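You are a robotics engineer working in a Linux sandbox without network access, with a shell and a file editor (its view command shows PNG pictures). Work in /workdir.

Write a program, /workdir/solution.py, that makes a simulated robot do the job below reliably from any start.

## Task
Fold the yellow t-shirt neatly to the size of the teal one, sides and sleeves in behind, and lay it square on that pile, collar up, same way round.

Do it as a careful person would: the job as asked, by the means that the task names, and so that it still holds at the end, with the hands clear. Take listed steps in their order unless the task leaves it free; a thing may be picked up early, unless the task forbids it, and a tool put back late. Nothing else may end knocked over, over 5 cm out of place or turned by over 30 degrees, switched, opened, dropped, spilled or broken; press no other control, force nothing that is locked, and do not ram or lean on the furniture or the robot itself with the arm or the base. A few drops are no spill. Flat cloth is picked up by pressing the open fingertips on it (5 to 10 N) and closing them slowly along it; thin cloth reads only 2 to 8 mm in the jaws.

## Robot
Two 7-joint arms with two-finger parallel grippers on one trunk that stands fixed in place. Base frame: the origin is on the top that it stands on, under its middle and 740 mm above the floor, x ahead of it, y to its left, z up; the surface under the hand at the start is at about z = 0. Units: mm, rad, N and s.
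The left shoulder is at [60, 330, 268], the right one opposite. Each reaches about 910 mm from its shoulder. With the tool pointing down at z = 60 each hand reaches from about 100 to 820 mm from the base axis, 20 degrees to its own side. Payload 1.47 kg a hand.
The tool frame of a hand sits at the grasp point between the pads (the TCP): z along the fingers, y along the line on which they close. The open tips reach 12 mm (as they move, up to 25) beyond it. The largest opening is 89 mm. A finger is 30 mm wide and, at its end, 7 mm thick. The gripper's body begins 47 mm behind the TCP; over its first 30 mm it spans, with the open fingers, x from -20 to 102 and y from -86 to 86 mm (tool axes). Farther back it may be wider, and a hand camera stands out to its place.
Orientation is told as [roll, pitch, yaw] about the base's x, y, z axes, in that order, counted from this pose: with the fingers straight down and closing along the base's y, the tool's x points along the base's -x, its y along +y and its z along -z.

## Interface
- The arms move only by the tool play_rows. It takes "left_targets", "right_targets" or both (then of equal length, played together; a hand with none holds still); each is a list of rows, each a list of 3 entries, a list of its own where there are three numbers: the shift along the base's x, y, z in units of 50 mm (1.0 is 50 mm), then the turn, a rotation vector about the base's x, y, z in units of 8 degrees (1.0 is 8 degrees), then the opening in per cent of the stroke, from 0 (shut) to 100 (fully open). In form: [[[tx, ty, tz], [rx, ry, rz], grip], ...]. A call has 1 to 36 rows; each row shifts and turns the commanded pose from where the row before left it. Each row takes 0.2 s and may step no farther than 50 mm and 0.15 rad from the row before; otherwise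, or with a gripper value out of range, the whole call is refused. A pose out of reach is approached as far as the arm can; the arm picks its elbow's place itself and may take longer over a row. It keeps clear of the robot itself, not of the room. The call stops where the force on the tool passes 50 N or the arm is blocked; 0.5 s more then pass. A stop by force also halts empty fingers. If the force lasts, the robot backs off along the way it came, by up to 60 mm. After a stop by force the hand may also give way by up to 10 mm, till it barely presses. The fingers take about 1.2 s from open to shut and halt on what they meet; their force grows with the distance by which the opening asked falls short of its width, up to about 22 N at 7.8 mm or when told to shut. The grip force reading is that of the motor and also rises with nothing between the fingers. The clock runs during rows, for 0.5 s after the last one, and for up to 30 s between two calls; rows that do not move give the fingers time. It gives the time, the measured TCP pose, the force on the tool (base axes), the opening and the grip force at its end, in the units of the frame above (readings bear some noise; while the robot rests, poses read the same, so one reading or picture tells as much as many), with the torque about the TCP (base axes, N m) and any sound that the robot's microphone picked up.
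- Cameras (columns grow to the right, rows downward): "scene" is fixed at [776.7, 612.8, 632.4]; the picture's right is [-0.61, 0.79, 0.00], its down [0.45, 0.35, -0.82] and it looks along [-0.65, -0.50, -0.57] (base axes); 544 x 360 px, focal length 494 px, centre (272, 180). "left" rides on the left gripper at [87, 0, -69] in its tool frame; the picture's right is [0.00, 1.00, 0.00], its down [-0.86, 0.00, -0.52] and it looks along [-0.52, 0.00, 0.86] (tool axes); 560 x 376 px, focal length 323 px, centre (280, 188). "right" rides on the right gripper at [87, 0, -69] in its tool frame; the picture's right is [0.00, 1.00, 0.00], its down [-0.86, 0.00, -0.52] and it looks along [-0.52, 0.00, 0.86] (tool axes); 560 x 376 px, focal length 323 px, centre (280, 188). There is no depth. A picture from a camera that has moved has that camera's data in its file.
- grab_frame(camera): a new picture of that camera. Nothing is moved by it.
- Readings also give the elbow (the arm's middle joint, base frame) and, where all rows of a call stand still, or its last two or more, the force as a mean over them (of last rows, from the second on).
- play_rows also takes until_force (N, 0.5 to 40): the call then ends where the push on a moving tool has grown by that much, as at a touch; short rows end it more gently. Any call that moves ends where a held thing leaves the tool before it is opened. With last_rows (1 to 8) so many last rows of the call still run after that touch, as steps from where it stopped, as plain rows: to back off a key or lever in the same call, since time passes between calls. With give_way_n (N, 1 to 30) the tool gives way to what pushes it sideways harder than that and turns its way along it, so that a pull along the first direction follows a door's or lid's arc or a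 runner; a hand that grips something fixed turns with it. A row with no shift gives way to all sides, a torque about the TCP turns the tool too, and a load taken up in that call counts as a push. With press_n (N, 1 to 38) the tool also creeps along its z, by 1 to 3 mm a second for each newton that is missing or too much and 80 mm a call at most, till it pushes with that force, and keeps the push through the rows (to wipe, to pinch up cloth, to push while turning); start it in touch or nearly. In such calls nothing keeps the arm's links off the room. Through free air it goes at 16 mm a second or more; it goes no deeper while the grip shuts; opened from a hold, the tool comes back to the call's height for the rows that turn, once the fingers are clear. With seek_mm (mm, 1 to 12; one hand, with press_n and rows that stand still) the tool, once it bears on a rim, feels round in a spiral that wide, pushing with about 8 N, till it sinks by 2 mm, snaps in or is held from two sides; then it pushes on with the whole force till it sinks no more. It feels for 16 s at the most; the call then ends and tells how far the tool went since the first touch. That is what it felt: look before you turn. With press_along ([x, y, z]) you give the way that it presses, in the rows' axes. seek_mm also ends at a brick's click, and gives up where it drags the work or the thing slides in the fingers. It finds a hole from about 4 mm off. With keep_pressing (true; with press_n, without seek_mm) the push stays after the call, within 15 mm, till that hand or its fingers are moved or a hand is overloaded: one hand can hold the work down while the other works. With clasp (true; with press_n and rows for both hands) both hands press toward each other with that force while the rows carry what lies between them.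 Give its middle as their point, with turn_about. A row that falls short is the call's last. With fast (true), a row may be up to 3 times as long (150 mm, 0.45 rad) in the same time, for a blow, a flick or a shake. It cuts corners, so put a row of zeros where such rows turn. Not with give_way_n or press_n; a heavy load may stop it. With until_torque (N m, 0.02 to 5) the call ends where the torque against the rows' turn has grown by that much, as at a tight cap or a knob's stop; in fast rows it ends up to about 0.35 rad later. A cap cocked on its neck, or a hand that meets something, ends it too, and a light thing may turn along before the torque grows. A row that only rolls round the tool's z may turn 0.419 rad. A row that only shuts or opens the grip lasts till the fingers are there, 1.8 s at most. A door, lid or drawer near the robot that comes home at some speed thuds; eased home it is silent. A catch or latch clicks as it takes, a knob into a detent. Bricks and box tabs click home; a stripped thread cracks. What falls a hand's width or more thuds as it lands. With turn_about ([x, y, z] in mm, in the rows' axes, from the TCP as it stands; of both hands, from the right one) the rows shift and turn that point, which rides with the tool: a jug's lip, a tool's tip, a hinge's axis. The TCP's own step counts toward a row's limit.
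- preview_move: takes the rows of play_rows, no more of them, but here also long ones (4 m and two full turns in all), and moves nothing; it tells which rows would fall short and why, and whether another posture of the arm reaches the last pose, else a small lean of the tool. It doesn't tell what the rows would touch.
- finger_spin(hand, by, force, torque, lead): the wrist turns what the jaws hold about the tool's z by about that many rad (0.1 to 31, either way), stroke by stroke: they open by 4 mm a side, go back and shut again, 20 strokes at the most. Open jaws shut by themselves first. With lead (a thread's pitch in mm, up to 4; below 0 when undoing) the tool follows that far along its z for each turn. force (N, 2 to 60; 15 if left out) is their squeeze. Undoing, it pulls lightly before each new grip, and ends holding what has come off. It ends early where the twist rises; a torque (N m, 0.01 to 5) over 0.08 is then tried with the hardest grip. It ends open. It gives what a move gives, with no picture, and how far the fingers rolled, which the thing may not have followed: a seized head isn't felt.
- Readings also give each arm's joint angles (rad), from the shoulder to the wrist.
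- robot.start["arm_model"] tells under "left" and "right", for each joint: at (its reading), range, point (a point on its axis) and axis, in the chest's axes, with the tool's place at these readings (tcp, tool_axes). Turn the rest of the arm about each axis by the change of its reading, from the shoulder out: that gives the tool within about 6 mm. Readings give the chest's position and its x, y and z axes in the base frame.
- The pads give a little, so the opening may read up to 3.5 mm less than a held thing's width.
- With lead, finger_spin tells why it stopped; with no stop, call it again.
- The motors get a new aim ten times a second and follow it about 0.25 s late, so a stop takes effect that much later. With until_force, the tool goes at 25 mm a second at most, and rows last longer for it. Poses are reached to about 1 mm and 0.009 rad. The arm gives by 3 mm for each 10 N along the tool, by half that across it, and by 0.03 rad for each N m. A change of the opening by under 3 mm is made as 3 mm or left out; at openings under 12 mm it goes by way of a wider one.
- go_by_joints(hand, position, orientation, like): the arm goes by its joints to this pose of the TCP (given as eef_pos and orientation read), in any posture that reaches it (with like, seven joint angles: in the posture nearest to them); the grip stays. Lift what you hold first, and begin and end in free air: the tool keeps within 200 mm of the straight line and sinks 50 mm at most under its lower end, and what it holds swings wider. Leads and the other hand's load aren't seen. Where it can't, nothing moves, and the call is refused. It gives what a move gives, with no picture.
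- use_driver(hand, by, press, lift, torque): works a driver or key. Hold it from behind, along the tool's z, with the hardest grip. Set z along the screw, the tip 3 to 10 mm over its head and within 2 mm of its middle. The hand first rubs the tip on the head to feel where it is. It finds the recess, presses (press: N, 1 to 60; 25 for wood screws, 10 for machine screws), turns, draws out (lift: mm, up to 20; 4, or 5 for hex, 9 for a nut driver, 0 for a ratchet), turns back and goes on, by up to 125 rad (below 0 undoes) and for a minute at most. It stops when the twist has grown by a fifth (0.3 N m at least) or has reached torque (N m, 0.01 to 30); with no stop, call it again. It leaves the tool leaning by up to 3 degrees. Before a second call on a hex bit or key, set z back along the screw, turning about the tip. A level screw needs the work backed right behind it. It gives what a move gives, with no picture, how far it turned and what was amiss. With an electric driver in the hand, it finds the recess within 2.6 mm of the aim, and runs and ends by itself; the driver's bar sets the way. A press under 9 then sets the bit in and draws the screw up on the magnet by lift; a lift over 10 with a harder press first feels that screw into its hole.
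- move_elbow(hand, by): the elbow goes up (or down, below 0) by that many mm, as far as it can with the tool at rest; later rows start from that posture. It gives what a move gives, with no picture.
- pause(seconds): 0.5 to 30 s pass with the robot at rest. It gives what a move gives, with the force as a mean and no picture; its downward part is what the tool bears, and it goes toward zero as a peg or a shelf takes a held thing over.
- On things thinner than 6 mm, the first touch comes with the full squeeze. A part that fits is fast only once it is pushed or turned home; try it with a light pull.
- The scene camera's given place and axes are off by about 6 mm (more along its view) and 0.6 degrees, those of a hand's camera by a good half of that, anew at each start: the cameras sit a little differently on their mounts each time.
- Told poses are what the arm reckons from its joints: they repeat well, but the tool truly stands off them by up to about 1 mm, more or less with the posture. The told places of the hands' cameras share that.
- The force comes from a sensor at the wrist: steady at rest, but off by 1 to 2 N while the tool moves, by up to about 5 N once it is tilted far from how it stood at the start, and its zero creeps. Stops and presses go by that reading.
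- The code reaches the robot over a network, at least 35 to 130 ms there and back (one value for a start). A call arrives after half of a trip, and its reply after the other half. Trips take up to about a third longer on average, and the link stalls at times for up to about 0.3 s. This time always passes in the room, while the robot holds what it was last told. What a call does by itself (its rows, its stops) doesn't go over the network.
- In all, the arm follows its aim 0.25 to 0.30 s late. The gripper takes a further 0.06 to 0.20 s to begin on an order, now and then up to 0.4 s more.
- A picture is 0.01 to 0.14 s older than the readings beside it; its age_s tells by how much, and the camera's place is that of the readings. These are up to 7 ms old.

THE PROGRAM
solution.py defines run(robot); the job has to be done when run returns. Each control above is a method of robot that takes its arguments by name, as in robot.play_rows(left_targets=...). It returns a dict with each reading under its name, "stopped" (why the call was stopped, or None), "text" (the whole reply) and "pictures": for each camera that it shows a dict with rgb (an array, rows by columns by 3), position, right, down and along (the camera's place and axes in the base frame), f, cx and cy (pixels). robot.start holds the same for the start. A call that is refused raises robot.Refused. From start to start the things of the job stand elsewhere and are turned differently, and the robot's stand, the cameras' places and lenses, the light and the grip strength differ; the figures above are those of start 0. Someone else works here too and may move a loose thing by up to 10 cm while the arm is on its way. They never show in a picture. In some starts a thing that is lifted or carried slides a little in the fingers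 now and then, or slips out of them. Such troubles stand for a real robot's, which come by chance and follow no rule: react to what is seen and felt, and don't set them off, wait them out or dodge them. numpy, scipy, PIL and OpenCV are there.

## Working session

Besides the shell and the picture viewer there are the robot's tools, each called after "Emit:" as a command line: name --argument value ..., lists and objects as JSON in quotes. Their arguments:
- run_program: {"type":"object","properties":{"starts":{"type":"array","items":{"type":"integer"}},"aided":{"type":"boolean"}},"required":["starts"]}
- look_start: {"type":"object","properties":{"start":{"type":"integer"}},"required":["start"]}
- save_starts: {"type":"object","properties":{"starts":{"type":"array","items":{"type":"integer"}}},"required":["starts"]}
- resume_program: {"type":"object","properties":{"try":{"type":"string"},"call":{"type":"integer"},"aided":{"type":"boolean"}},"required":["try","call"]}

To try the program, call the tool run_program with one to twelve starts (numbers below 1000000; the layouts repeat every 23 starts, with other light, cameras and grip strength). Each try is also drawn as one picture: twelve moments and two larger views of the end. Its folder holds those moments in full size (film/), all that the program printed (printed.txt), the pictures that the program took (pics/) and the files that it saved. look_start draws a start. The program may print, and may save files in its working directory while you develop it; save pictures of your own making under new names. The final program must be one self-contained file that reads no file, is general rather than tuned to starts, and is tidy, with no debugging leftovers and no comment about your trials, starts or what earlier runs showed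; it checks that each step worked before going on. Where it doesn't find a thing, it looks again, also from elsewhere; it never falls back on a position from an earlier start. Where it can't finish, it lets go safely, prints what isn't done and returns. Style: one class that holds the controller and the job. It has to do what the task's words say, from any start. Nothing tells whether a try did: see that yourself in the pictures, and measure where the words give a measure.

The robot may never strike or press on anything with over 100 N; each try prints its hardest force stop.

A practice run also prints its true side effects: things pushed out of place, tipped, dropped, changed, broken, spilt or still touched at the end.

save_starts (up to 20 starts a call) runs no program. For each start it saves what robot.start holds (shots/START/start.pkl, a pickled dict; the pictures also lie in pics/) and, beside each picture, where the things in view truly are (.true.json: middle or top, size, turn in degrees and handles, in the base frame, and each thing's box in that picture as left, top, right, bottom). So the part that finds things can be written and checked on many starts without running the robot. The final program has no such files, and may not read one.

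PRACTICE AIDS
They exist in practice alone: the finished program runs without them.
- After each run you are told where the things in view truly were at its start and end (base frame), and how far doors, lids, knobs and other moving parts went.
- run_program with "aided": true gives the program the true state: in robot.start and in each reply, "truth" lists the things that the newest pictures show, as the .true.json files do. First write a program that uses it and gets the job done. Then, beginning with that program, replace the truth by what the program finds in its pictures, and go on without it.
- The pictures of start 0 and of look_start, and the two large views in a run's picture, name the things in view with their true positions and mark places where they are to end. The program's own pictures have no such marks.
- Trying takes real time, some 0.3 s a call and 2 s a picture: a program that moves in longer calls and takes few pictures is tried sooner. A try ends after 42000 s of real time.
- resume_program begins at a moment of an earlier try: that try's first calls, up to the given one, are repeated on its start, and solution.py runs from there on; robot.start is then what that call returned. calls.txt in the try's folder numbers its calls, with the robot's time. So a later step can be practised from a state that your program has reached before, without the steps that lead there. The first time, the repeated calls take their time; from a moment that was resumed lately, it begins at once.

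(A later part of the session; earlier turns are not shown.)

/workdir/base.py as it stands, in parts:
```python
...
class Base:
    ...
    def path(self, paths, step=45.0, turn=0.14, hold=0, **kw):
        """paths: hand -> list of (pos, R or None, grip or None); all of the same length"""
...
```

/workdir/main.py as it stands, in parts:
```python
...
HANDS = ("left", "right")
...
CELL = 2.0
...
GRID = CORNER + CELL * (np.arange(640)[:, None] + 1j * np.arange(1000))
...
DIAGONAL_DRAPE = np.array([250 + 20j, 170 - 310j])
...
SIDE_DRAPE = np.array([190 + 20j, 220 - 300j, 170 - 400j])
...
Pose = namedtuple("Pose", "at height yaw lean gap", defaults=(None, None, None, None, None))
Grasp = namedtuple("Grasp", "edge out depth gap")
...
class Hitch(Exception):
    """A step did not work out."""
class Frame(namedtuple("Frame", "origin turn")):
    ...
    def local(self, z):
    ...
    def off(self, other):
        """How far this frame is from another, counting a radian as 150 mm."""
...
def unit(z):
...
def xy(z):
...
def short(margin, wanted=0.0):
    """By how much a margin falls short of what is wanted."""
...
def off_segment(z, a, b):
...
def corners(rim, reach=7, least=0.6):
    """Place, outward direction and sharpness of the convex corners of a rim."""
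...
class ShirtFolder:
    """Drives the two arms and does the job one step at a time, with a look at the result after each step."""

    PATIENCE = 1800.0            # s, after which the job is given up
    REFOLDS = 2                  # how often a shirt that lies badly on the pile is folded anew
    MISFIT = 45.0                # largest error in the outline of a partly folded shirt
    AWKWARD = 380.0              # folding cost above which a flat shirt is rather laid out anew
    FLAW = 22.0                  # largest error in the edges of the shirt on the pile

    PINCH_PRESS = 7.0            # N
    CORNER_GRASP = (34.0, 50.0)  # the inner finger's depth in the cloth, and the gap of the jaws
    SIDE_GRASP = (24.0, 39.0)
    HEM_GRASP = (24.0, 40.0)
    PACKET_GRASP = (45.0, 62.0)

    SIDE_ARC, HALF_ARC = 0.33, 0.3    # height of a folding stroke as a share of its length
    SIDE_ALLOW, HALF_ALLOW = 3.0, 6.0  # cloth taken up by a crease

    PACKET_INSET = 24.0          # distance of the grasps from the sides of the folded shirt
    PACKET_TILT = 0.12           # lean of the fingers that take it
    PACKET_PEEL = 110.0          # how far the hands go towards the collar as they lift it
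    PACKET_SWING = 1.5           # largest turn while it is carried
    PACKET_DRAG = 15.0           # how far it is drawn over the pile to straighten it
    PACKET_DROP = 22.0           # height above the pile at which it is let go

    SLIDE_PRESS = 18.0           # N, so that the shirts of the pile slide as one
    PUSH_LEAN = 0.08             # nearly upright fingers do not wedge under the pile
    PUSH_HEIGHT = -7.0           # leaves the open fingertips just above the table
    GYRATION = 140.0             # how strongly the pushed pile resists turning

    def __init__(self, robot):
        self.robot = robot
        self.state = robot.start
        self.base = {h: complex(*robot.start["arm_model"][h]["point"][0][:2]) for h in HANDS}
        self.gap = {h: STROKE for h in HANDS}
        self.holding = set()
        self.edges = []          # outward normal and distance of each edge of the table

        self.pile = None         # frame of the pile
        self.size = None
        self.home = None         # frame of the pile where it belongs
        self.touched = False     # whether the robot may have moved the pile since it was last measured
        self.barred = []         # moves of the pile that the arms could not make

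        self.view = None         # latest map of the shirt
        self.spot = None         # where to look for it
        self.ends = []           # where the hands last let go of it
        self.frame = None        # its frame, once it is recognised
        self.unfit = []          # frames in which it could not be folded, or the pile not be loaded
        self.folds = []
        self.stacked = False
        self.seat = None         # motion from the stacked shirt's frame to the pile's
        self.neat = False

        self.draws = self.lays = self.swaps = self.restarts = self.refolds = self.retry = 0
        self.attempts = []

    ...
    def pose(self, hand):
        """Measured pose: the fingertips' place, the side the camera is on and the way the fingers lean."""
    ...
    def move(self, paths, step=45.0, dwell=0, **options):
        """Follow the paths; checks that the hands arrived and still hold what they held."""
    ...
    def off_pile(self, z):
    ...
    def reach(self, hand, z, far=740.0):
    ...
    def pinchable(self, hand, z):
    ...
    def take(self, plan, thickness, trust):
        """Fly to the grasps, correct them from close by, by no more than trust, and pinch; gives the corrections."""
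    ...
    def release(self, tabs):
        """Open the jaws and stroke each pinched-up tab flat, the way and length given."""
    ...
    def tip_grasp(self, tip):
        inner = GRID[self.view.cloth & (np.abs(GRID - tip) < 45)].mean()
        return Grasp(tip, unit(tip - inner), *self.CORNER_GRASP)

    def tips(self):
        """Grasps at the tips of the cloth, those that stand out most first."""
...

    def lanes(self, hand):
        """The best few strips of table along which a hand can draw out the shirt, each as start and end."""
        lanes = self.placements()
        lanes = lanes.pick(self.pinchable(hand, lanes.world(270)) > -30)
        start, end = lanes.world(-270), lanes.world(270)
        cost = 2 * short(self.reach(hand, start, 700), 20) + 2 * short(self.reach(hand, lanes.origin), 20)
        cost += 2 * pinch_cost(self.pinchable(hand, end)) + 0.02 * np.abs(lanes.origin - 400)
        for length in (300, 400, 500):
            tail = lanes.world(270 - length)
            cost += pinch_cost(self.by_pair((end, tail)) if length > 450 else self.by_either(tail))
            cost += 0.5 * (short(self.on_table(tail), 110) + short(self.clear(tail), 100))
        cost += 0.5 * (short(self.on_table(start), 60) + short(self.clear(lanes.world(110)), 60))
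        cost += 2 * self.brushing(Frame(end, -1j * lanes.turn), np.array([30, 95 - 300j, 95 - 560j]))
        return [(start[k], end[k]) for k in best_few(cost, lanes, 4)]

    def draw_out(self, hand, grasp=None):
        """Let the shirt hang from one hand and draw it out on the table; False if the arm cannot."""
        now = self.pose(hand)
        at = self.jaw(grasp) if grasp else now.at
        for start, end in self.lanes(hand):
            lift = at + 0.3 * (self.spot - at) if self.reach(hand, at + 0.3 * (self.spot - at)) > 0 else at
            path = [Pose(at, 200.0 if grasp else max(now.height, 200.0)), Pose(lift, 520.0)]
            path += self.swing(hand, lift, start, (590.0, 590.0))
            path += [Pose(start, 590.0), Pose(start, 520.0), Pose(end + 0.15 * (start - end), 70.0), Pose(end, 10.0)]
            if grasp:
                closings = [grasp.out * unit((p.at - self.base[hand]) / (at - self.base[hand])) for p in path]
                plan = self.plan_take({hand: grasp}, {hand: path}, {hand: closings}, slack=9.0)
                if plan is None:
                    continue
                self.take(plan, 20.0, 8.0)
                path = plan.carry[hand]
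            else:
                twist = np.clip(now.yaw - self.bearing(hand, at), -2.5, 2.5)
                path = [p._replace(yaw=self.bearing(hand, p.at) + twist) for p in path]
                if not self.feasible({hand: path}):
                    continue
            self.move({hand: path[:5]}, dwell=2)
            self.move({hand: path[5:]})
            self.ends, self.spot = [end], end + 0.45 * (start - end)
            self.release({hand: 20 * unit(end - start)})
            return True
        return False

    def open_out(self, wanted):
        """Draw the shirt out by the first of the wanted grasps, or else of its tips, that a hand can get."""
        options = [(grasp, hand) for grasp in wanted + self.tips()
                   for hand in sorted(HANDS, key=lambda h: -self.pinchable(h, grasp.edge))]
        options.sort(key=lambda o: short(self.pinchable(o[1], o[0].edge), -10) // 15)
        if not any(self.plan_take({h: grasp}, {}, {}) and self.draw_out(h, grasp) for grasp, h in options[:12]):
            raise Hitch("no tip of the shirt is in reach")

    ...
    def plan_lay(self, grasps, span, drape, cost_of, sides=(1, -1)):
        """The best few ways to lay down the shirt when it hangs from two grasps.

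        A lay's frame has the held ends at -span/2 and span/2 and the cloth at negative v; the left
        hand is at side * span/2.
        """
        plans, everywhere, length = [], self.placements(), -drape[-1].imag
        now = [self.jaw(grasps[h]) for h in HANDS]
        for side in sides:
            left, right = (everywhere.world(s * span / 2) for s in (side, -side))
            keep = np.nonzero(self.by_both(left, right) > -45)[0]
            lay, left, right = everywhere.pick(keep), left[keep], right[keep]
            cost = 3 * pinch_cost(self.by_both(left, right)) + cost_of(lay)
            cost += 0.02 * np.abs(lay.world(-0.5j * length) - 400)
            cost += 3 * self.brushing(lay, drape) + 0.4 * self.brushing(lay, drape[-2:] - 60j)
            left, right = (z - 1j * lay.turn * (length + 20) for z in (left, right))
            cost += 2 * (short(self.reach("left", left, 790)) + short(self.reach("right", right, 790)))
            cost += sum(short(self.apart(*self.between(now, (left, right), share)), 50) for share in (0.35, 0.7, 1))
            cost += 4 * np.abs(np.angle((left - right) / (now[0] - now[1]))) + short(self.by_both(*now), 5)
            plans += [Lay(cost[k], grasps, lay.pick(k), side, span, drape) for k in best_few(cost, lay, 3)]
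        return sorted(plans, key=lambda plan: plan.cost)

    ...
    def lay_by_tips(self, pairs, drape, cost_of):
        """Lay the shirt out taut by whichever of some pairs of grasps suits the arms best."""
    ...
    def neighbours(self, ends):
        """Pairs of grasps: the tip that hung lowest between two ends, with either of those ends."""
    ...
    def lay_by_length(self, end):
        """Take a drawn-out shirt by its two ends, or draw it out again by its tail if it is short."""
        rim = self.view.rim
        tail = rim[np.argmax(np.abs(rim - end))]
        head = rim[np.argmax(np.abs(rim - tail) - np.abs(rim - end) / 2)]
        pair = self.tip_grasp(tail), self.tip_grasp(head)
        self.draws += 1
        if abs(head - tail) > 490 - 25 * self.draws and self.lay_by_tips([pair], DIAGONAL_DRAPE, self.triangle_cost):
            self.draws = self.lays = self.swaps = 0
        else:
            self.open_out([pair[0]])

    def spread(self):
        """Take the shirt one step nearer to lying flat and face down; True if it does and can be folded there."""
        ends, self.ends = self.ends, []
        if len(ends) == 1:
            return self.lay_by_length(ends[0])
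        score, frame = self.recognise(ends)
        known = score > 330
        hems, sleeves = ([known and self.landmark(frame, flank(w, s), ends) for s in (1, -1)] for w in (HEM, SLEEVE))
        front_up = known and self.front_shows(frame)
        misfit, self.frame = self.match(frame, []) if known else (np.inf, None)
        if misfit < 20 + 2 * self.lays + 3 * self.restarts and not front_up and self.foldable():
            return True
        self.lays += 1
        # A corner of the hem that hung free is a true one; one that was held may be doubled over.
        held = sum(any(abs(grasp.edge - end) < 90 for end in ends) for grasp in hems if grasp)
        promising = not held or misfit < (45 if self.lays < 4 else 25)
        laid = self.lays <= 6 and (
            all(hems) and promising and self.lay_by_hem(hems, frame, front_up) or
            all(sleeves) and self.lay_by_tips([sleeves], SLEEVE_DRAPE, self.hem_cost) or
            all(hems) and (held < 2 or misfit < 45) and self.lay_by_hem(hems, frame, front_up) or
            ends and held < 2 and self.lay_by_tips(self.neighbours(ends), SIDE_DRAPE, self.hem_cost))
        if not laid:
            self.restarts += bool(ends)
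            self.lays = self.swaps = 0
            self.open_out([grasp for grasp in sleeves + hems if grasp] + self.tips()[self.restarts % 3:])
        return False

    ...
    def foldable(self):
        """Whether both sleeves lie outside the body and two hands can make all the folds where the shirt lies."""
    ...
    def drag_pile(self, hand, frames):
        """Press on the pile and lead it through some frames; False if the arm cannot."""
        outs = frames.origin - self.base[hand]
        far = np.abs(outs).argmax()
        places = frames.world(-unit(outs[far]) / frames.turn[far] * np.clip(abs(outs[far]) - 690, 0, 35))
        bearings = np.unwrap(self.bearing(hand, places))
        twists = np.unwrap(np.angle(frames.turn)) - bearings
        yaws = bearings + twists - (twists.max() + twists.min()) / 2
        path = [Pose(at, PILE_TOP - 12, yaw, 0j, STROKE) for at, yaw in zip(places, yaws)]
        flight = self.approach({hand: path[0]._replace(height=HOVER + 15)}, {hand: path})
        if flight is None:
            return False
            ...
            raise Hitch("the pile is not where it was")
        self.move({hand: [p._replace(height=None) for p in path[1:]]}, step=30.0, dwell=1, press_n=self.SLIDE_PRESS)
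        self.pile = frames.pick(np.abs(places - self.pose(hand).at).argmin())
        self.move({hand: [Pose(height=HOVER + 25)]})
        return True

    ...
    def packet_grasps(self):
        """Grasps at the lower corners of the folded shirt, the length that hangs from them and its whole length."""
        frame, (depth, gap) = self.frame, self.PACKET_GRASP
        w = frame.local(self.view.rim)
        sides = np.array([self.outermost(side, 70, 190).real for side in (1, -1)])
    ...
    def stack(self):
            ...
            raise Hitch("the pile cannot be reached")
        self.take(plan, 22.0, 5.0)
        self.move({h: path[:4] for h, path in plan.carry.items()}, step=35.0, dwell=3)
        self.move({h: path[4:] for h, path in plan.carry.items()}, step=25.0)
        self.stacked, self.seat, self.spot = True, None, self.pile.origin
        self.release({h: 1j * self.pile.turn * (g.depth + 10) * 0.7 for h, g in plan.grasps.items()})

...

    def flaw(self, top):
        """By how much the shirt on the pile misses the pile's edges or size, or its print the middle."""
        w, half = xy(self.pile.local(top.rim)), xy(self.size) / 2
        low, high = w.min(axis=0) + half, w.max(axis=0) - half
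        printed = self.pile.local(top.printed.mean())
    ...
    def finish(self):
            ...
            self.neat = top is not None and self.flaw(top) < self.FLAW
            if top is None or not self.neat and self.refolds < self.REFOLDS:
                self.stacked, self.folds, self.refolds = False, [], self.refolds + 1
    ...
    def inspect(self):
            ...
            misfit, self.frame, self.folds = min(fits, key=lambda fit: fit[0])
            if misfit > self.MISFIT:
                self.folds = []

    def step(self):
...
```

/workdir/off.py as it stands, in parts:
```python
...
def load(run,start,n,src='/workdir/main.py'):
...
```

```bash
cd /workdir && for d in runs/017_* runs/018_*; do echo -n "${d#runs/}: "; grep '^NOTE' $d/log.txt | awk '{k=$3; if(k=="drawn"){split($4,a,"="); printf "D%s:%d ", $2, a[2]} else if(k=="spread"){split($4,a,"="); m=$0; sub(/.*misfit=/,"",m); sub(/ .*/,"",m); printf "s%s:%d/%d ", $2, a[2], m} else if(k=="fold"){m=$0; sub(/.*box=\[/,"",m); sub(/\].*/,"",m); split(m,b,", "); printf "f%dx%d ", b[1], b[2]} else if(k=="pile"){m=$0; sub(/.*flaw=/,"",m); sub(/ .*/,"",m); printf "P%d ", m} else printf "%s ", substr(k,1,1)}'; echo; done; cat /tmp/nn.py; grep -h "drag_pile" runs/018_*/log.txt | grep -v "preview\|press" | awk '{print $3,$4,$5,$6,$7,$8,$9,$10,$11}' | awk '$6!~/^$/' | grep -E "F\[-?[0-9]+, -?[0-9]+, [0-9]{2}" | head -20
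```

```text
017_start325: s1:-2252/0 D2:441 D3:465 s4:380/118 s5:896/73 s6:1148/8 f295x438 f187x437 f191x219 P20 e 
017_start327: s1:-2188/0 D2:443 D3:503 s4:664/143 s5:692/104 s6:752/21 s7:1224/18 f320x435 f192x434 h f191x436 f193x220 P10 e 
017_start328: s1:-2200/0 D2:459 D3:443 s4:340/200 D5:478 s6:864/79 h s8:760/7 f291x366 f199x371 f204x140 P19 e 
017_start330: s1:-1360/0 D2:455 D3:489 s4:432/188 s5:356/26 s6:720/22 f287x426 f184x431 f181x219 h f183x221 h f182x220 h f182x220 s16:-996/0 D17:316 D18:476 s19:672/143 s20:928/98 s21:1268/9 f339x437 f189x433 h f189x426 h f190x426 f185x221 e 
017_start332: s1:-2184/0 D2:440 D3:467 s4:668/132 s5:912/89 s6:1000/9 f280x432 f181x431 h f182x432 h f179x425 f188x234 P10 e 
017_start334: s1:-2328/0 D2:453 D3:486 s4:576/150 s5:796/17 s6:852/122 s7:1256/6 f343x443 f188x440 h f189x441 h f188x440 h f189x440 s16:-900/0 D17:465 s18:528/107 s19:416/59 s20:388/36 s21:600/34 h s23:-1124/0 D24:476 e 
017_start337: s1:-1644/0 D2:441 D3:436 D4:451 s5:368/133 s6:152/0 s7:588/75 s8:416/76 s9:1036/11 f288x437 f187x431 f188x225 P20 e 
017_start338: s1:-1432/0 D2:449 D3:450 s4:460/132 s5:80/0 s6:448/99 s7:748/118 s8:760/85 s9:1348/10 f344x442 f195x440 f205x234 P24 s14:-1776/0 h s16:-1792/0 D17:320 D18:496 e 
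017_start340: s1:-1516/0 D2:435 D3:463 s4:784/118 s5:732/118 s6:900/21 s7:660/32 s8:896/124 s9:1056/9 f281x436 f180x423 f191x223 P7 e 
017_start341: s1:-1588/0 D2:452 D3:433 D4:469 s5:448/135 s6:228/0 s7:512/118 s8:364/67 s9:308/0 s10:508/98 s11:344/65 D12:458 D13:484 s14:828/103 s15:1160/8 s16:1128/11 h f432x432 s19:1100/19 f341x436 e 
017_start342: s1:-1960/0 D2:452 D3:494 s4:768/190 s5:900/80 s6:1068/11 s7:1136/11 h f445x441 s10:1064/16 f335x439 f189x443 f189x219 P17 e 
017_start343: s1:-1796/0 D2:442 D3:474 s4:744/145 s5:816/23 s6:1200/8 f317x439 f201x438 f198x232 P17 e 
018_start346: s1:-1888/0 D2:448 D3:481 s4:360/162 s5:588/18 f283x426 f199x417 f204x202 P19 e 
018_start347: s1:-2328/0 D2:425 D3:475 s4:472/142 s5:808/120 s6:1396/6 f342x440 f188x439 f199x221 P15 e 
018_start349: s1:-1564/0 D2:444 D3:427 D4:453 s5:356/151 s6:60/0 s7:360/108 s8:800/41 s9:1100/13 f287x437 f201x431 f206x226 P23 s14:-248/0 h s16:-404/0 D17:338 D18:493 s19:628/134 s20:844/104 s21:1180/8 f340x440 f195x439 h f194x430 f205x232 e 
018_start352: s1:-1644/0 D2:450 D3:486 s4:580/216 s5:744/16 f332x439 f187x448 f196x222 P24 s10:-276/0 h s12:-280/0 D13:336 D14:491 s15:616/184 s16:860/67 s17:1096/9 f331x443 f218x439 f227x227 P40 s22:-228/0 D23:340 D24:472 s25:652/160 e 
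018_start353: s1:-1340/0 D2:451 D3:518 s4:632/131 s5:660/52 s6:1256/10 f334x441 f185x445 f182x226 P21 e 
018_start354: s1:-1864/0 D2:439 D3:465 s4:304/0 s5:460/119 s6:1024/22 s7:896/12 s8:1404/8 f337x434 f191x435 f191x226 P13 e 
018_start356: s1:-2064/0 D2:415 D3:440 s4:484/146 s5:484/44 s6:552/27 s7:444/35 s8:324/0 s9:452/143 s10:392/83 D11:495 s12:656/180 s13:892/80 s14:932/15 s15:1052/10 f289x442 f206x437 f203x212 P16 e 
018_start357: s1:-2224/0 D2:423 D3:444 s4:448/140 s5:208/0 s6:712/114 s7:464/33 s8:496/28 s9:488/27 f296x425 f211x420 f226x225 P33 s14:-672/0 h s16:-696/0 h s18:-688/0 h s20:-692/0 h s22:-680/0 h s24:-700/0 D25:309 D26:463 s27:800/85 s28:1112/9 f292x437 f194x434 e 
018_start358: s1:-1968/0 D2:437 D3:431 D4:489 s5:836/102 s6:1116/6 f283x440 f184x439 f188x225 P50 s11:-1828/0 D12:443 D13:503 s14:560/200 s15:792/104 s16:920/16 f328x431 f182x435 f186x223 P18 e 
018_start359: s1:-1648/0 D2:442 D3:448 s4:412/107 s5:60/0 s6:452/118 s7:136/0 s8:488/101 s9:52/0 s10:524/120 D11:486 s12:808/74 s13:1268/10 f344x443 f197x433 f206x235 P14 e 
018_start362: s1:-2176/0 D2:446 D3:490 s4:420/163 s5:260/0 s6:832/82 s7:1276/7 f335x441 f192x441 f203x233 P20 e 
018_start367: s1:-1728/0 D2:434 D3:431 D4:455 h s6:-356/0 D7:466 s8:380/142 s9:40/0 h s11:296/0 D12:468 s13:360/155 s14:288/0 s15:72/0 h s17:-288/0 D18:440 D19:464 s20:568/124 h s22:808/13 D23:520 s24:664/198 s25:824/90 e 
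import cv2,numpy as np,sys
ims=[]
for a in sys.argv[1:]:
    run,s,ns=a.split(':')
    for n in ns.split(','):
        im=cv2.imread(f'/workdir/runs/{run}_start{s}/note{int(n):02d}.png')
        im=cv2.resize(im,(320,320),interpolation=cv2.INTER_AREA); cv2.putText(im,s+'/'+n,(5,312),0,.6,(255,255,255),2); ims.append(im)
ims+=[ims[0]*0]*(-len(ims)%5)
cv2.imwrite('/tmp/s.png',np.vstack([np.hstack(ims[i:i+5]) for i in range(0,len(ims),5)]))
move_pile/slide/drag_pile n=5 L[441, 291, 47] F[-10, -3, 19] w89.6/1
move_pile/slide/drag_pile n=35 R[402, -605, 46] F[1, 8, 18] w90.4/3
move_pile/slide/drag_pile n=15 R[443, -223, 46] F[-2, -8, 19] w89.9/2
move_pile/slide/drag_pile n=7 L[446, -140, 46] F[-7, -4, 18] w90.0/2
move_pile/slide/drag_pile n=29 L[403, 578, 46] F[0, -9, 18] w90.3/3
move_pile/slide/drag_pile n=19 L[323, 142, 46] F[2, 10, 19] w90.3/3
move_pile/slide/drag_pile n=5 R[739, -279, 47] F[1, 1, 16] w89.6/1
move_pile/slide/drag_pile n=13 R[701, -250, 47] F[4, 0, 17] w89.6/1
move_pile/slide/drag_pile n=15 R[450, -238, 47] F[9, 1, 18] w89.1/1
move_pile/slide/drag_pile n=15 R[741, -298, 47] F[-8, 1, 16] w89.1/1
move_pile/slide/drag_pile n=19 R[701, -216, 46] F[7, 2, 17] w89.9/3
move_pile/slide/drag_pile n=33 R[388, 202, 46] F[8, -2, 18] w90.5/3
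move_pile/slide/drag_pile n=15 L[325, 500, 46] F[4, -9, 18] w90.0/3
move_pile/slide/drag_pile n=15 L[514, 173, 46] F[-6, 8, 20] w90.0/3
move_pile/slide/drag_pile n=23 L[544, 159, 46] F[-1, 1, 19] w90.0/2
move_pile/slide/drag_pile n=25 L[633, 175, 46] F[-2, -5, 17] w90.5/3
move_pile/slide/drag_pile n=5 L[585, 176, 48] F[7, -1, 18] w89.2/1
move_pile/slide/drag_pile n=21 L[317, 513, 46] F[6, -5, 17] w90.0/3
move_pile/slide/drag_pile n=15 L[440, 302, 46] F[-6, 6, 18] w90.0/4
move_pile/slide/drag_pile n=15 L[323, 499, 46] F[3, -7, 19] w90.0/3
```

```bash
cd /workdir && python3 /tmp/nn.py 017:328:3 017:337:3,4 017:338:3 017:341:3,4 018:349:3,4 018:356:3 018:357:3 018:358:3 018:359:3 018:367:3,4,7 018:346:2,3 018:347:2,3 018:353:3 && cat off.py
```

```text
"""Offline: a ShirtFolder on the mock robot with a saved view."""
import sys, numpy as np, re, os
sys.path.insert(0,'/workdir/sim')
import mock
def load(run,start,n,src='/workdir/main.py'):
    g=dict(__name__='m'); exec(compile(open(src).read(),src,'exec'),g)
    os.makedirs('/tmp/off',exist_ok=True); os.chdir('/tmp/off')
    m=mock.Mock(start,None,flat=(3000,3000,0,1)); m.c.step=lambda:None; m.awake=0
    j=g['ShirtFolder'](m)
    d=f'/tmp/mock/start{start}' if run=='m' else f'/workdir/runs/{run}_start{start}'
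    z=np.load(f'{d}/view{n:02d}.npz'); o,t,size=z['pile']
    j.pile=g['Frame'](o,t); j.size=size; j.edges=[(a,b.real) for a,b in z['edges']]
    L=open(d+'/log.txt').read()
    p=re.search(r'pile \(?(\S+?)\)? yaw (\S+)',L); j.home=g['Frame'](complex(p[1]),-np.exp(1j*np.radians(float(p[2]))))
    j.view=g['View'](z['seen'],z['cloth'],z['ink'],z['ink']&False,z['rim']); j.spot=z['rim'].mean()
    f=re.search(rf'NOTE {n} .* at \(?(\S+?)\)? (\S+)\n',L)
    if f: j.frame=g['Frame'](complex(f[1]),np.exp(1j*np.radians(float(f[2])))/1j)
    j.ends=list(z['ends'])
    j.park()
    return j,g
```

View /tmp/s.png

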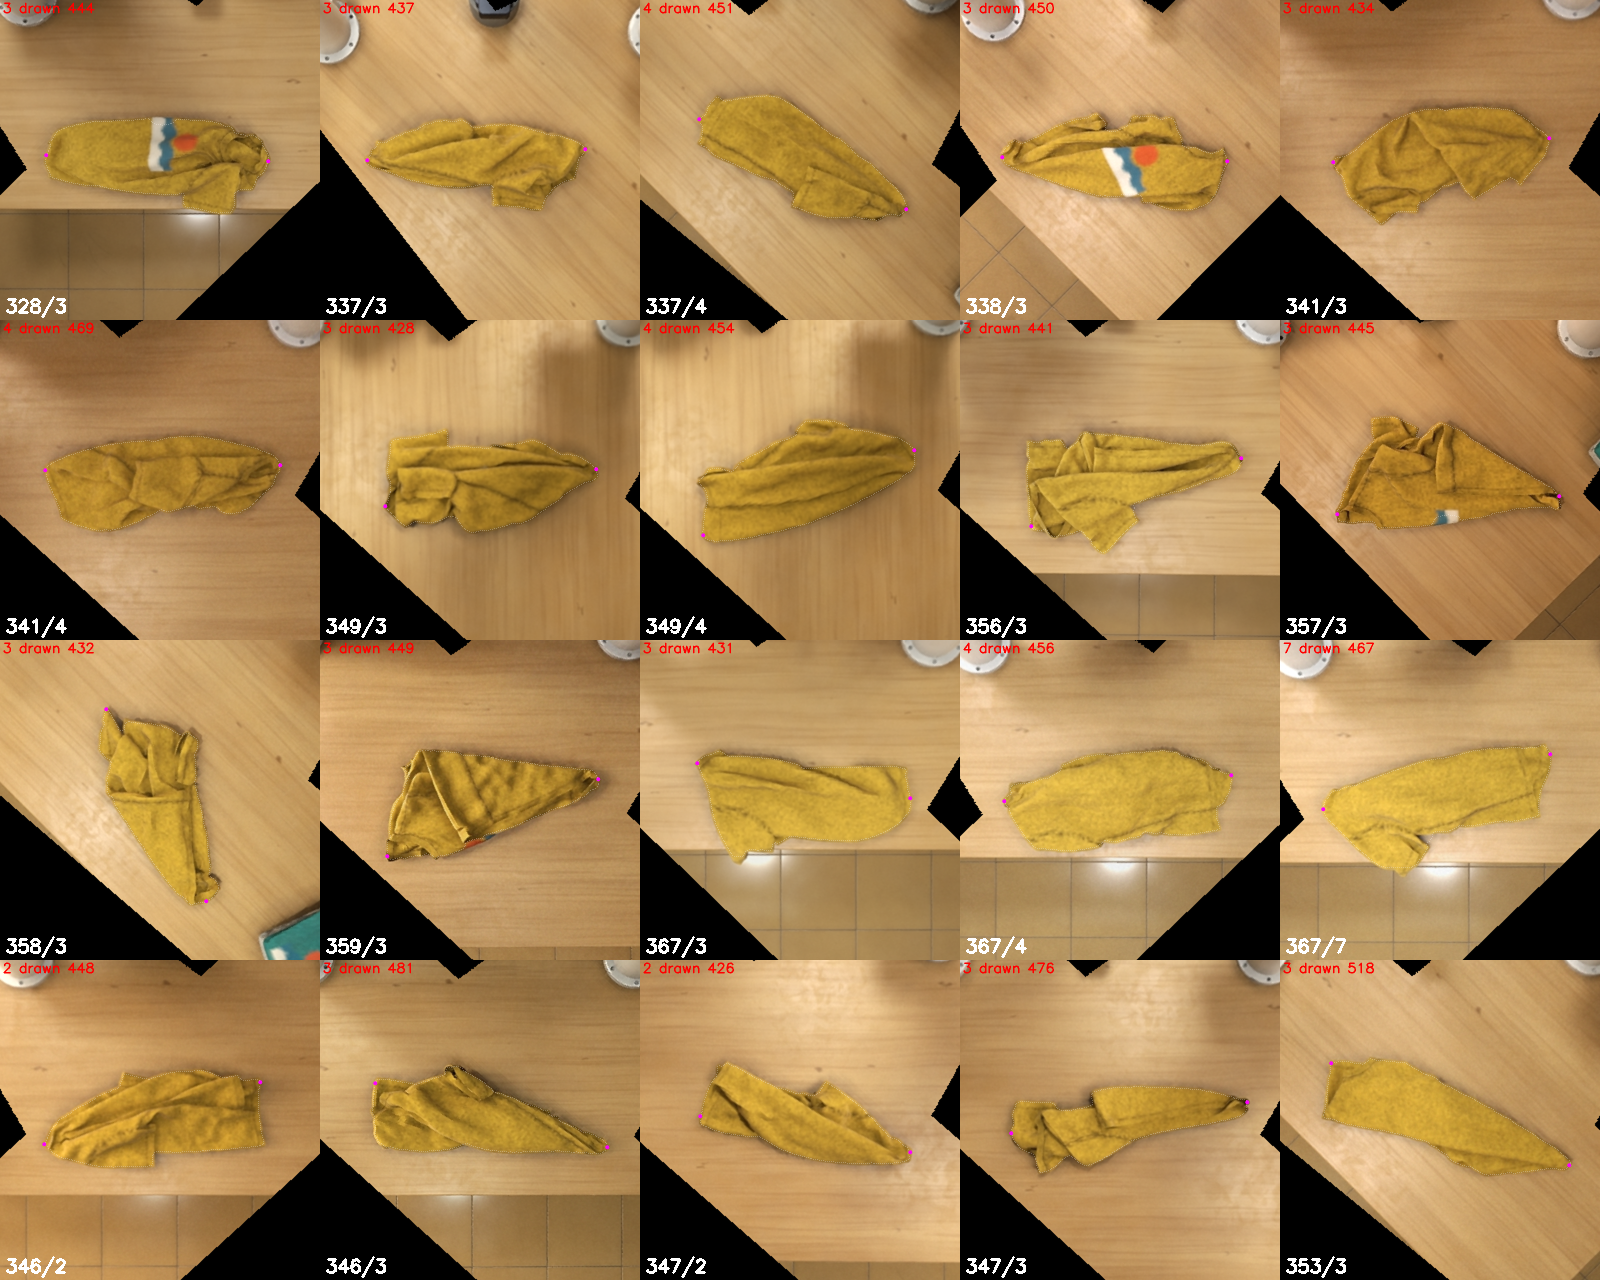

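```bash
cd /workdir && grep -B3 "NOTE .* hitch" runs/018_start367/log.txt | cut -c1-420 | grep -v "^--" | head -24; echo; for s in 018_start349 018_start352 017_start338 018_start357; do echo $s; grep -m1 -B5 "NOTE .* hitch" runs/$s/log.txt | cut -c1-230; done; echo; grep -h -A1 "stack/take/pinch n=" runs/01[78]_*/log.txt | grep "pinch n" | grep -o "w[0-9.]*/" | tr -d '\n'
```

```text
  #140 [2655|228.1] <genexpr>/lay_out/lay_out n=25 L[399, 307, 418] F[0, 0, 0] w3.2/11 R[587, -28, 414] F[0, 0, 0] w2.8/10
  #142 [2712|230.1] <genexpr>/lay_out/lay_out n=1 L[384, 334, 418] F[1, -2, 0] w3.2/10 R[604, -57, 416] F[-1, 1, 0] w2.8/10
  #144 [2850|235.2] <genexpr>/lay_out/lay_out n=17 L[175, 207, 90] F[0, 0, 0] w3.2/11 R[387, -177, 87] F[0, 0, 0] w2.8/10 TEXT time: 235.2 left_eef_pos: [174.6, 206.6, 89.6] left_orientation: [-0.005, 0.0, -1.496] left_contact_force: [-0.1, -0.5, 0.1] left_moment: [0.01, -0.07, 0.01] left_gripper_width: 3.2 left_grasp_force: 10.9 left_joint angles: [1.4, -1.377, -0.869, 3.161, -0.866, 1.367, 3.06] left_elbow: [52.0, 
NOTE 5 hitch the left hand fell short 
  #248 [5775|423.0] <genexpr>/lay_out/lay_out n=27 L[454, 362, 507] F[0, -1, 0] w3.6/28 R[592, 89, 501] F[0, 0, 0] w2.4/11
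  #250 [5822|424.9] <genexpr>/lay_out/lay_out n=1 L[438, 388, 506] F[0, -2, 0] w3.6/27 R[609, 64, 502] F[-1, 1, 0] w2.4/10
  #252 [5934|429.1] <genexpr>/lay_out/lay_out n=20 L[151, 215, 91] F[0, -1, 0] w3.6/28 R[321, -97, 85] F[0, 1, 0] w2.4/11 TEXT time: 429.1 left_eef_pos: [150.8, 215.2, 90.7] left_orientation: [0.007, 0.005, -0.281] left_contact_force: [0.0, -0.6, -0.1] left_moment: [0.06, -0.03, 0.04] left_gripper_width: 3.6 left_grasp_force: 28.3 left_joint angles: [1.747, -2.018, -1.127, 3.159, -1.114, 2.018, -1.656] left_elbow: [1
NOTE 10 hitch the left hand fell short 
  #382 [8790|659.8] <genexpr>/lay_out/lay_out n=28 L[582, -81, 501] F[-1, -1, 0] w2.8/7 R[433, -370, 508] F[0, 0, 0] w3.6/28
  #384 [8845|661.7] <genexpr>/lay_out/lay_out n=1 L[601, -55, 501] F[-1, -2, 0] w2.8/7 R[418, -397, 508] F[0, 1, 0] w3.6/28
  #386 [8976|667.8] <genexpr>/lay_out/lay_out n=21 L[358, 79, 125] F[0, 0, 0] w2.8/8 R[197, -265, 155] F[0, 0, 0] w3.6/28 TEXT time: 667.8 left_eef_pos: [358.1, 79.4, 125.3] left_orientation: [-0.03, 0.009, 1.049] left_contact_force: [-0.2, -0.4, 0.1] left_moment: [0.03, -0.02, 0.01] left_gripper_width: 2.8 left_grasp_force: 7.6 left_joint angles: [0.895, -0.131, -0.199, 2.513, -0.035, 0.726, -1.367] left_elbow: [75.
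NOTE 16 hitch the left hand fell short 
  #502 [11567|839.8] <genexpr>/lay_out/lay_out n=23 L[474, 291, 506] F[0, -1, 0] w2.8/8 R[556, 34, 501] F[0, 0, 0] w3.2/8
  #504 [11616|842.5] <genexpr>/lay_out/lay_out n=1 L[465, 321, 505] F[0, -1, -1] w2.8/8 R[569, 7, 500] F[0, 0, 0] w3.2/7
  #506 [11797|849.3] <genexpr>/lay_out/lay_out n=20 L[135, 197, 85] F[0, -1, 0] w2.8/8 R[229, -108, 78] F[0, 0, 0] w3.2/7 TEXT time: 849.3 left_eef_pos: [135.0, 197.1, 84.9] left_orientation: [0.002, 0.0, 1.744] left_contact_force: [0.2, -0.6, 0.0] left_moment: [0.07, 0.01, 0.01] left_gripper_width: 2.8 left_grasp_force: 7.9 left_joint angles: [1.895, -2.016, -1.189, 3.159, -1.18, 2.009, 0.515] left_elbow: [193.0, 57
NOTE 21 hitch the left hand fell short 

018_start349
  #389 [8166|617.5] draw_out/take/take n=4 R[556, -332, 87] F[0, -1, 0] w49.7/0
  #390 [8207|618.9] draw_out/take/take/pinch/press n=4 R[556, -332, 75] F[0, -1, 0] w49.7/0
  #391 [8244|620.2] draw_out/take/take/pinch/press n=4 R[557, -331, 64] F[0, -1, 0] w49.7/0
  #392 [8292|621.6] draw_out/take/take/pinch/press n=4 R[557, -332, 55] F[-1, -2, 4] w50.5/0
  #393 [8377|624.0] <genexpr>/draw_out/take/take/pinch n=9 R[543, -319, 54] F[0, -4, 6] w0.0/1
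NOTE 15 hitch the fingers caught no cloth 
018_start352
  #289 [5440|453.7] draw_out/take/take/pinch/press n=4 L[473, 289, 76] F[0, 0, 2] w49.9/0
  #290 [5496|455.1] draw_out/take/take/pinch/press n=4 L[474, 289, 72] F[0, -1, 6] w50.4/1
  #291 [5603|457.5] <genexpr>/draw_out/take/take/pinch n=9 L[484, 273, 74] F[0, 1, 6] w1.6/0
  took {'left': ((2-1j), 412, 34)}
  #292 [5653|463.7] open_out/<genexpr>/draw_out n=28 L[262, -180, 608] F[1, 0, 2] w0.0/23
NOTE 11 hitch the cloth slipped from the left hand 
017_start338
  #373 [10484|577.0] draw_out/take/take n=15 L[540, 180, 141] F[0, 0, 0] w49.5/0 R[260, -568, 324] F[0, 0, 0] w88.9/0
  #375 [10503|578.4] draw_out/take/take n=4 L[535, 177, 86] F[0, -1, 0] w49.5/0
  #376 [10539|579.8] draw_out/take/take/pinch/press n=4 L[536, 177, 75] F[0, -1, 2] w49.5/0
  #377 [10579|581.1] draw_out/take/take/pinch/press n=4 L[536, 176, 72] F[0, -1, 5] w49.9/1
  #378 [10658|583.5] <genexpr>/draw_out/take/take/pinch n=9 L[521, 190, 74] F[2, -2, 6] w0.4/1
NOTE 15 hitch the fingers caught no cloth 
018_start357
  #375 [8057|613.9] draw_out/take/take n=10 L[246, 354, 141] F[0, 0, 0] w49.5/0 R[259, -567, 324] F[0, 0, 0] w88.9/0
  #377 [8080|616.7] draw_out/take/take n=4 L[246, 346, 86] F[0, 0, 0] w49.5/0
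  #378 [8117|618.1] draw_out/take/take/pinch/press n=4 L[247, 346, 77] F[0, -1, 1] w49.5/0
  #379 [8160|619.5] draw_out/take/take/pinch/press n=4 L[247, 346, 72] F[0, -1, 5] w49.9/0
  #380 [8242|621.9] <genexpr>/draw_out/take/take/pinch n=9 L[259, 328, 74] F[-2, 1, 8] w0.0/0
NOTE 15 hitch the fingers caught no cloth 
```

```bash
cd /workdir && cat > /tmp/e19.py <<'EOF'
s=open('main.py').read()
def rep(a,b):
    global s
    assert s.count(a)==1,(s.count(a),a)
    s=s.replace(a,b)
# drag
rep("SLIDE_PRESS = 18.0 ","SLIDE_PRESS = 24.0 ")
rep("""        self.move({hand: [p._replace(height=None) for p in path[1:]]}, step=30.0, dwell=1, press_n=self.SLIDE_PRESS)
""","""        path = [Pose(lean=0j)] * 4 + [pose._replace(height=None) for pose in path[1:]]
        self.move({hand: path}, step=27.0, dwell=1, press_n=self.SLIDE_PRESS)
""")
# sizes
rep("""    SIDE_ARC, HALF_ARC = 0.33, 0.3    # height of a folding stroke as a share of its length
    SIDE_ALLOW, HALF_ALLOW = 3.0, 6.0  # cloth taken up by a crease
""","""    SIDE_ARC, HALF_ARC = 0.33, 0.3     # height of a folding stroke as a share of its length
    SIDE_ALLOW, HALF_ALLOW = 0.0, 5.0  # cloth taken up by a crease
""")
rep("""    FLAW = 22.0                  # largest error in the edges of the shirt on the pile
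""","""    FLAW = 22.0                  # largest error in the edges of the shirt on the pile
    BULGE = 27.0                 # how much wider than the pile the folded shirt may be before it is stacked
    DIAGONAL = 470.0             # least length of a shirt that is drawn out between a sleeve and a corner of its hem
""")
rep("""        w, half = xy(self.pile.local(top.rim)), xy(self.size) / 2
        low, high""","""        w, half = xy(self.pile.local(top.rim)), xy(self.size) / 2 + CELL / 2
        low, high""")
rep("""            if misfit > self.MISFIT:
                self.folds = []
""","""            if misfit > self.MISFIT or 0 in self.folds and self.bulges():
                self.folds = []
""")
rep("""    def flaw(self, top):""","""    def bulges(self):
        \"\"\"Whether the folded shirt is too wide for the pile and there is time to fold it anew.\"\"\"
        width = np.ptp(self.frame.local(self.view.rim).real)
        return width > self.size.real + self.BULGE and self.in_time()

    def in_time(self):
        return self.state["time"] < self.PATIENCE - self.ROUND

    def flaw(self, top):""")
rep("""    REFOLDS = 2                  # how often a shirt that lies badly on the pile is folded anew
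""","""    ROUND = 500.0                # s, needed to spread and fold the shirt once more
""")
rep("not self.neat and self.refolds < self.REFOLDS:","not self.neat and self.in_time():")
# thin packet pinch
rep("""    PACKET_DROP = 22.0           # height above the pile at which it is let go
""","""    PACKET_DROP = 22.0           # height above the pile at which it is let go
    PACKET_BITE = 5.0            # least opening of jaws that hold all its layers
""")
rep("""        frame, (depth, gap) = self.frame, self.PACKET_GRASP
""","""        frame, (depth, gap) = self.frame, np.add(self.PACKET_GRASP, 6 * self.retry)
""")
rep("""        self.take(plan, 22.0, 5.0)
""","""        self.take(plan, 22.0, 5.0)
        if not self.retry and max(self.state[h + "_gripper_width"] for h in HANDS) < self.PACKET_BITE:
            self.release({h: 0.7 * g.depth * g.out for h, g in plan.grasps.items()})
            raise Hitch("the fingers caught only the outer layers")
""")
# grasps on the pile, memory of misses
rep("""        inner = GRID[self.view.cloth & (np.abs(GRID - tip) < 45)].mean()
        return Grasp(tip, unit(tip - inner), *self.CORNER_GRASP)
""","""        \"\"\"A grasp at a tip of the cloth; of a shirt that was laid on the pile, one with both fingers on it.\"\"\"
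        inner, (depth, gap) = GRID[self.view.cloth & (np.abs(GRID - tip) < 45)].mean(), self.CORNER_GRASP
        on_pile = self.refolds and self.off_pile(self.spot) < -30 and self.off_pile(tip) < 20
        return Grasp(tip, unit(tip - inner), depth + 45 * bool(on_pile), gap)
""")
rep("""        self.frame = None        # its frame, once it is recognised
""","""        self.missed = []         # tips by which it did not come up
        self.frame = None        # its frame, once it is recognised
""")
rep("""                self.take(plan, 20.0, 8.0)
""","""                self.missed.append(grasp.edge)
                self.take(plan, 20.0, 8.0)
""")
rep("""            self.ends, self.spot = [end], end + 0.45 * (start - end)
""","""            self.ends, self.missed, self.spot = [end], [], end + 0.45 * (start - end)
""")
rep("""        options = [(grasp, hand) for grasp in wanted + self.tips()
                   for hand in sorted(HANDS, key=lambda h: -self.pinchable(h, grasp.edge))]
        options.sort(key=lambda o: short(self.pinchable(o[1], o[0].edge), -10) // 15)
""","""        def doubt(grasp, hand):
            misses = sum(abs(grasp.edge - at) < 40 for at in self.missed)
            return short(self.pinchable(hand, grasp.edge), -10) // 15 + (self.reach(hand, grasp.edge) < -10) + misses

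        options = [(grasp, hand) for grasp in wanted + self.tips()
                   for hand in sorted(HANDS, key=lambda h: -self.pinchable(h, grasp.edge))]
        options.sort(key=lambda option: doubt(*option))
""")
# lobes
rep("""    def lanes(self, hand):""","""    def lobes(self, ends):
        \"\"\"Grasps at the sharp corners that stick out sideways between two ends, the most like a sleeve first.\"\"\"
        found = [(place, bend) for place, _, bend in corners(self.view.rim, least=0.8)
                 if min(abs(place - end) for end in ends) > 90]
        found.sort(key=lambda lobe: -off_segment(lobe[0], *ends) - 70 * lobe[1])
        return [self.tip_grasp(place) for place, _ in found]

    def lanes(self, hand):""")
rep("""        \"\"\"Take a drawn-out shirt by its two ends, or draw it out again by its tail if it is short.\"\"\"""",
"""        \"\"\"Take a drawn-out shirt by its two ends; if it is short, draw it out again, by turns by tail and lobe.\"\"\"""")
rep("""        if abs(head - tail) > 490 - 25 * self.draws and self.lay_by_tips([pair], DIAGONAL_DRAPE, self.triangle_cost):
            self.draws = self.lays = self.swaps = 0
        else:
            self.open_out([pair[0]])
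""","""        long = abs(head - tail) > self.DIAGONAL - 12 * max(self.draws - 2, 0)
        if long and self.lay_by_tips([pair], DIAGONAL_DRAPE, self.triangle_cost):
            self.draws = self.lays = self.swaps = 0
        else:
            self.open_out(([] if long or self.draws % 2 else self.lobes([head, tail])) + [pair[0]])
""")
rep("""        if misfit < 20 + 2 * self.lays + 3 * self.restarts and not front_up and self.foldable():
""","""        flat = misfit < 20 + 2 * self.lays + 3 * self.restarts and score > 560 - 60 * self.restarts
        if flat and not front_up and self.foldable():
""")
rep("""        promising = not held or misfit < (45 if self.lays < 4 else 25)
""","""        close = score > 600 and misfit < 45
        promising = not held or close and (self.lays < 4 or misfit < 25)
""")
rep("(held < 2 or misfit < 45) and","(held < 2 or close or flat) and")
rep("""            ends and held < 2 and self.lay_by_tips(self.neighbours(ends), SIDE_DRAPE, self.hem_cost))""",
"""            ends and held < 2 and self.lays < 3 and self.lay_by_tips(self.neighbours(ends), SIDE_DRAPE, self.hem_cost))""")
rep("""            self.open_out([grasp for grasp in sleeves + hems if grasp] + self.tips()[self.restarts % 3:])
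""","""            wanted = list(filter(None, sleeves)) + (self.lobes(ends) if ends else []) + list(filter(None, hems))
            self.open_out(wanted + self.tips()[self.restarts % 3:])
""")
# the way of the hands in a lay
rep("""            left, right = (z - 1j * lay.turn * (length + 20) for z in (left, right))
""","""            for hand, end in zip(HANDS, (left, right)):
                passing = off_segment(self.base[hand], end, end - 1j * lay.turn * length)
                cost += short(passing, 205) + 10 * short(passing, 185)
            left, right = (z - 1j * lay.turn * (length + 20) for z in (left, right))
""")
open('main.py','w').write(s)
EOF
python3 /tmp/e19.py && awk 'length>120{print FILENAME": "FNR}' main.py; cat > /tmp/t1.py <<'EOF'
import sys; sys.path.insert(0,'/workdir')
import off, cv2, numpy as np
ims=[]
for a in "017:328:3 017:337:3,4 017:338:3 017:341:3,4 018:349:3,4 018:356:3 018:357:3 018:358:3 018:359:3 018:367:3,4,7 017:325:3 017:332:3 017:340:3 018:354:3 018:359:5".split():
    run,s,ns=a.split(':')
    for n in ns.split(','):
        n=int(n); j,g=off.load(run,int(s),n)
        im=cv2.imread(f'/workdir/runs/{run}_start{s}/note{n:02d}.png'); r,c=g['cells'](j.view.rim.mean())
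        for k,l in enumerate(j.lobes(j.ends)):
            i,jj=g['cells'](l.edge); cv2.circle(im,(int(2*(jj-c)+320),int(2*(i-r)+320)),14,(0,0,255) if k==0 else (255,0,0),3)
        im=cv2.resize(im,(320,320),interpolation=cv2.INTER_AREA); cv2.putText(im,s+'/'+str(n),(5,312),0,.6,(255,255,255),2); ims.append(im)
cv2.imwrite('/tmp/s.png',np.vstack([np.hstack(ims[i:i+5]) for i in range(0,len(ims),5)]))
EOF
python3 /tmp/t1.py
```

```text
(no output)
```

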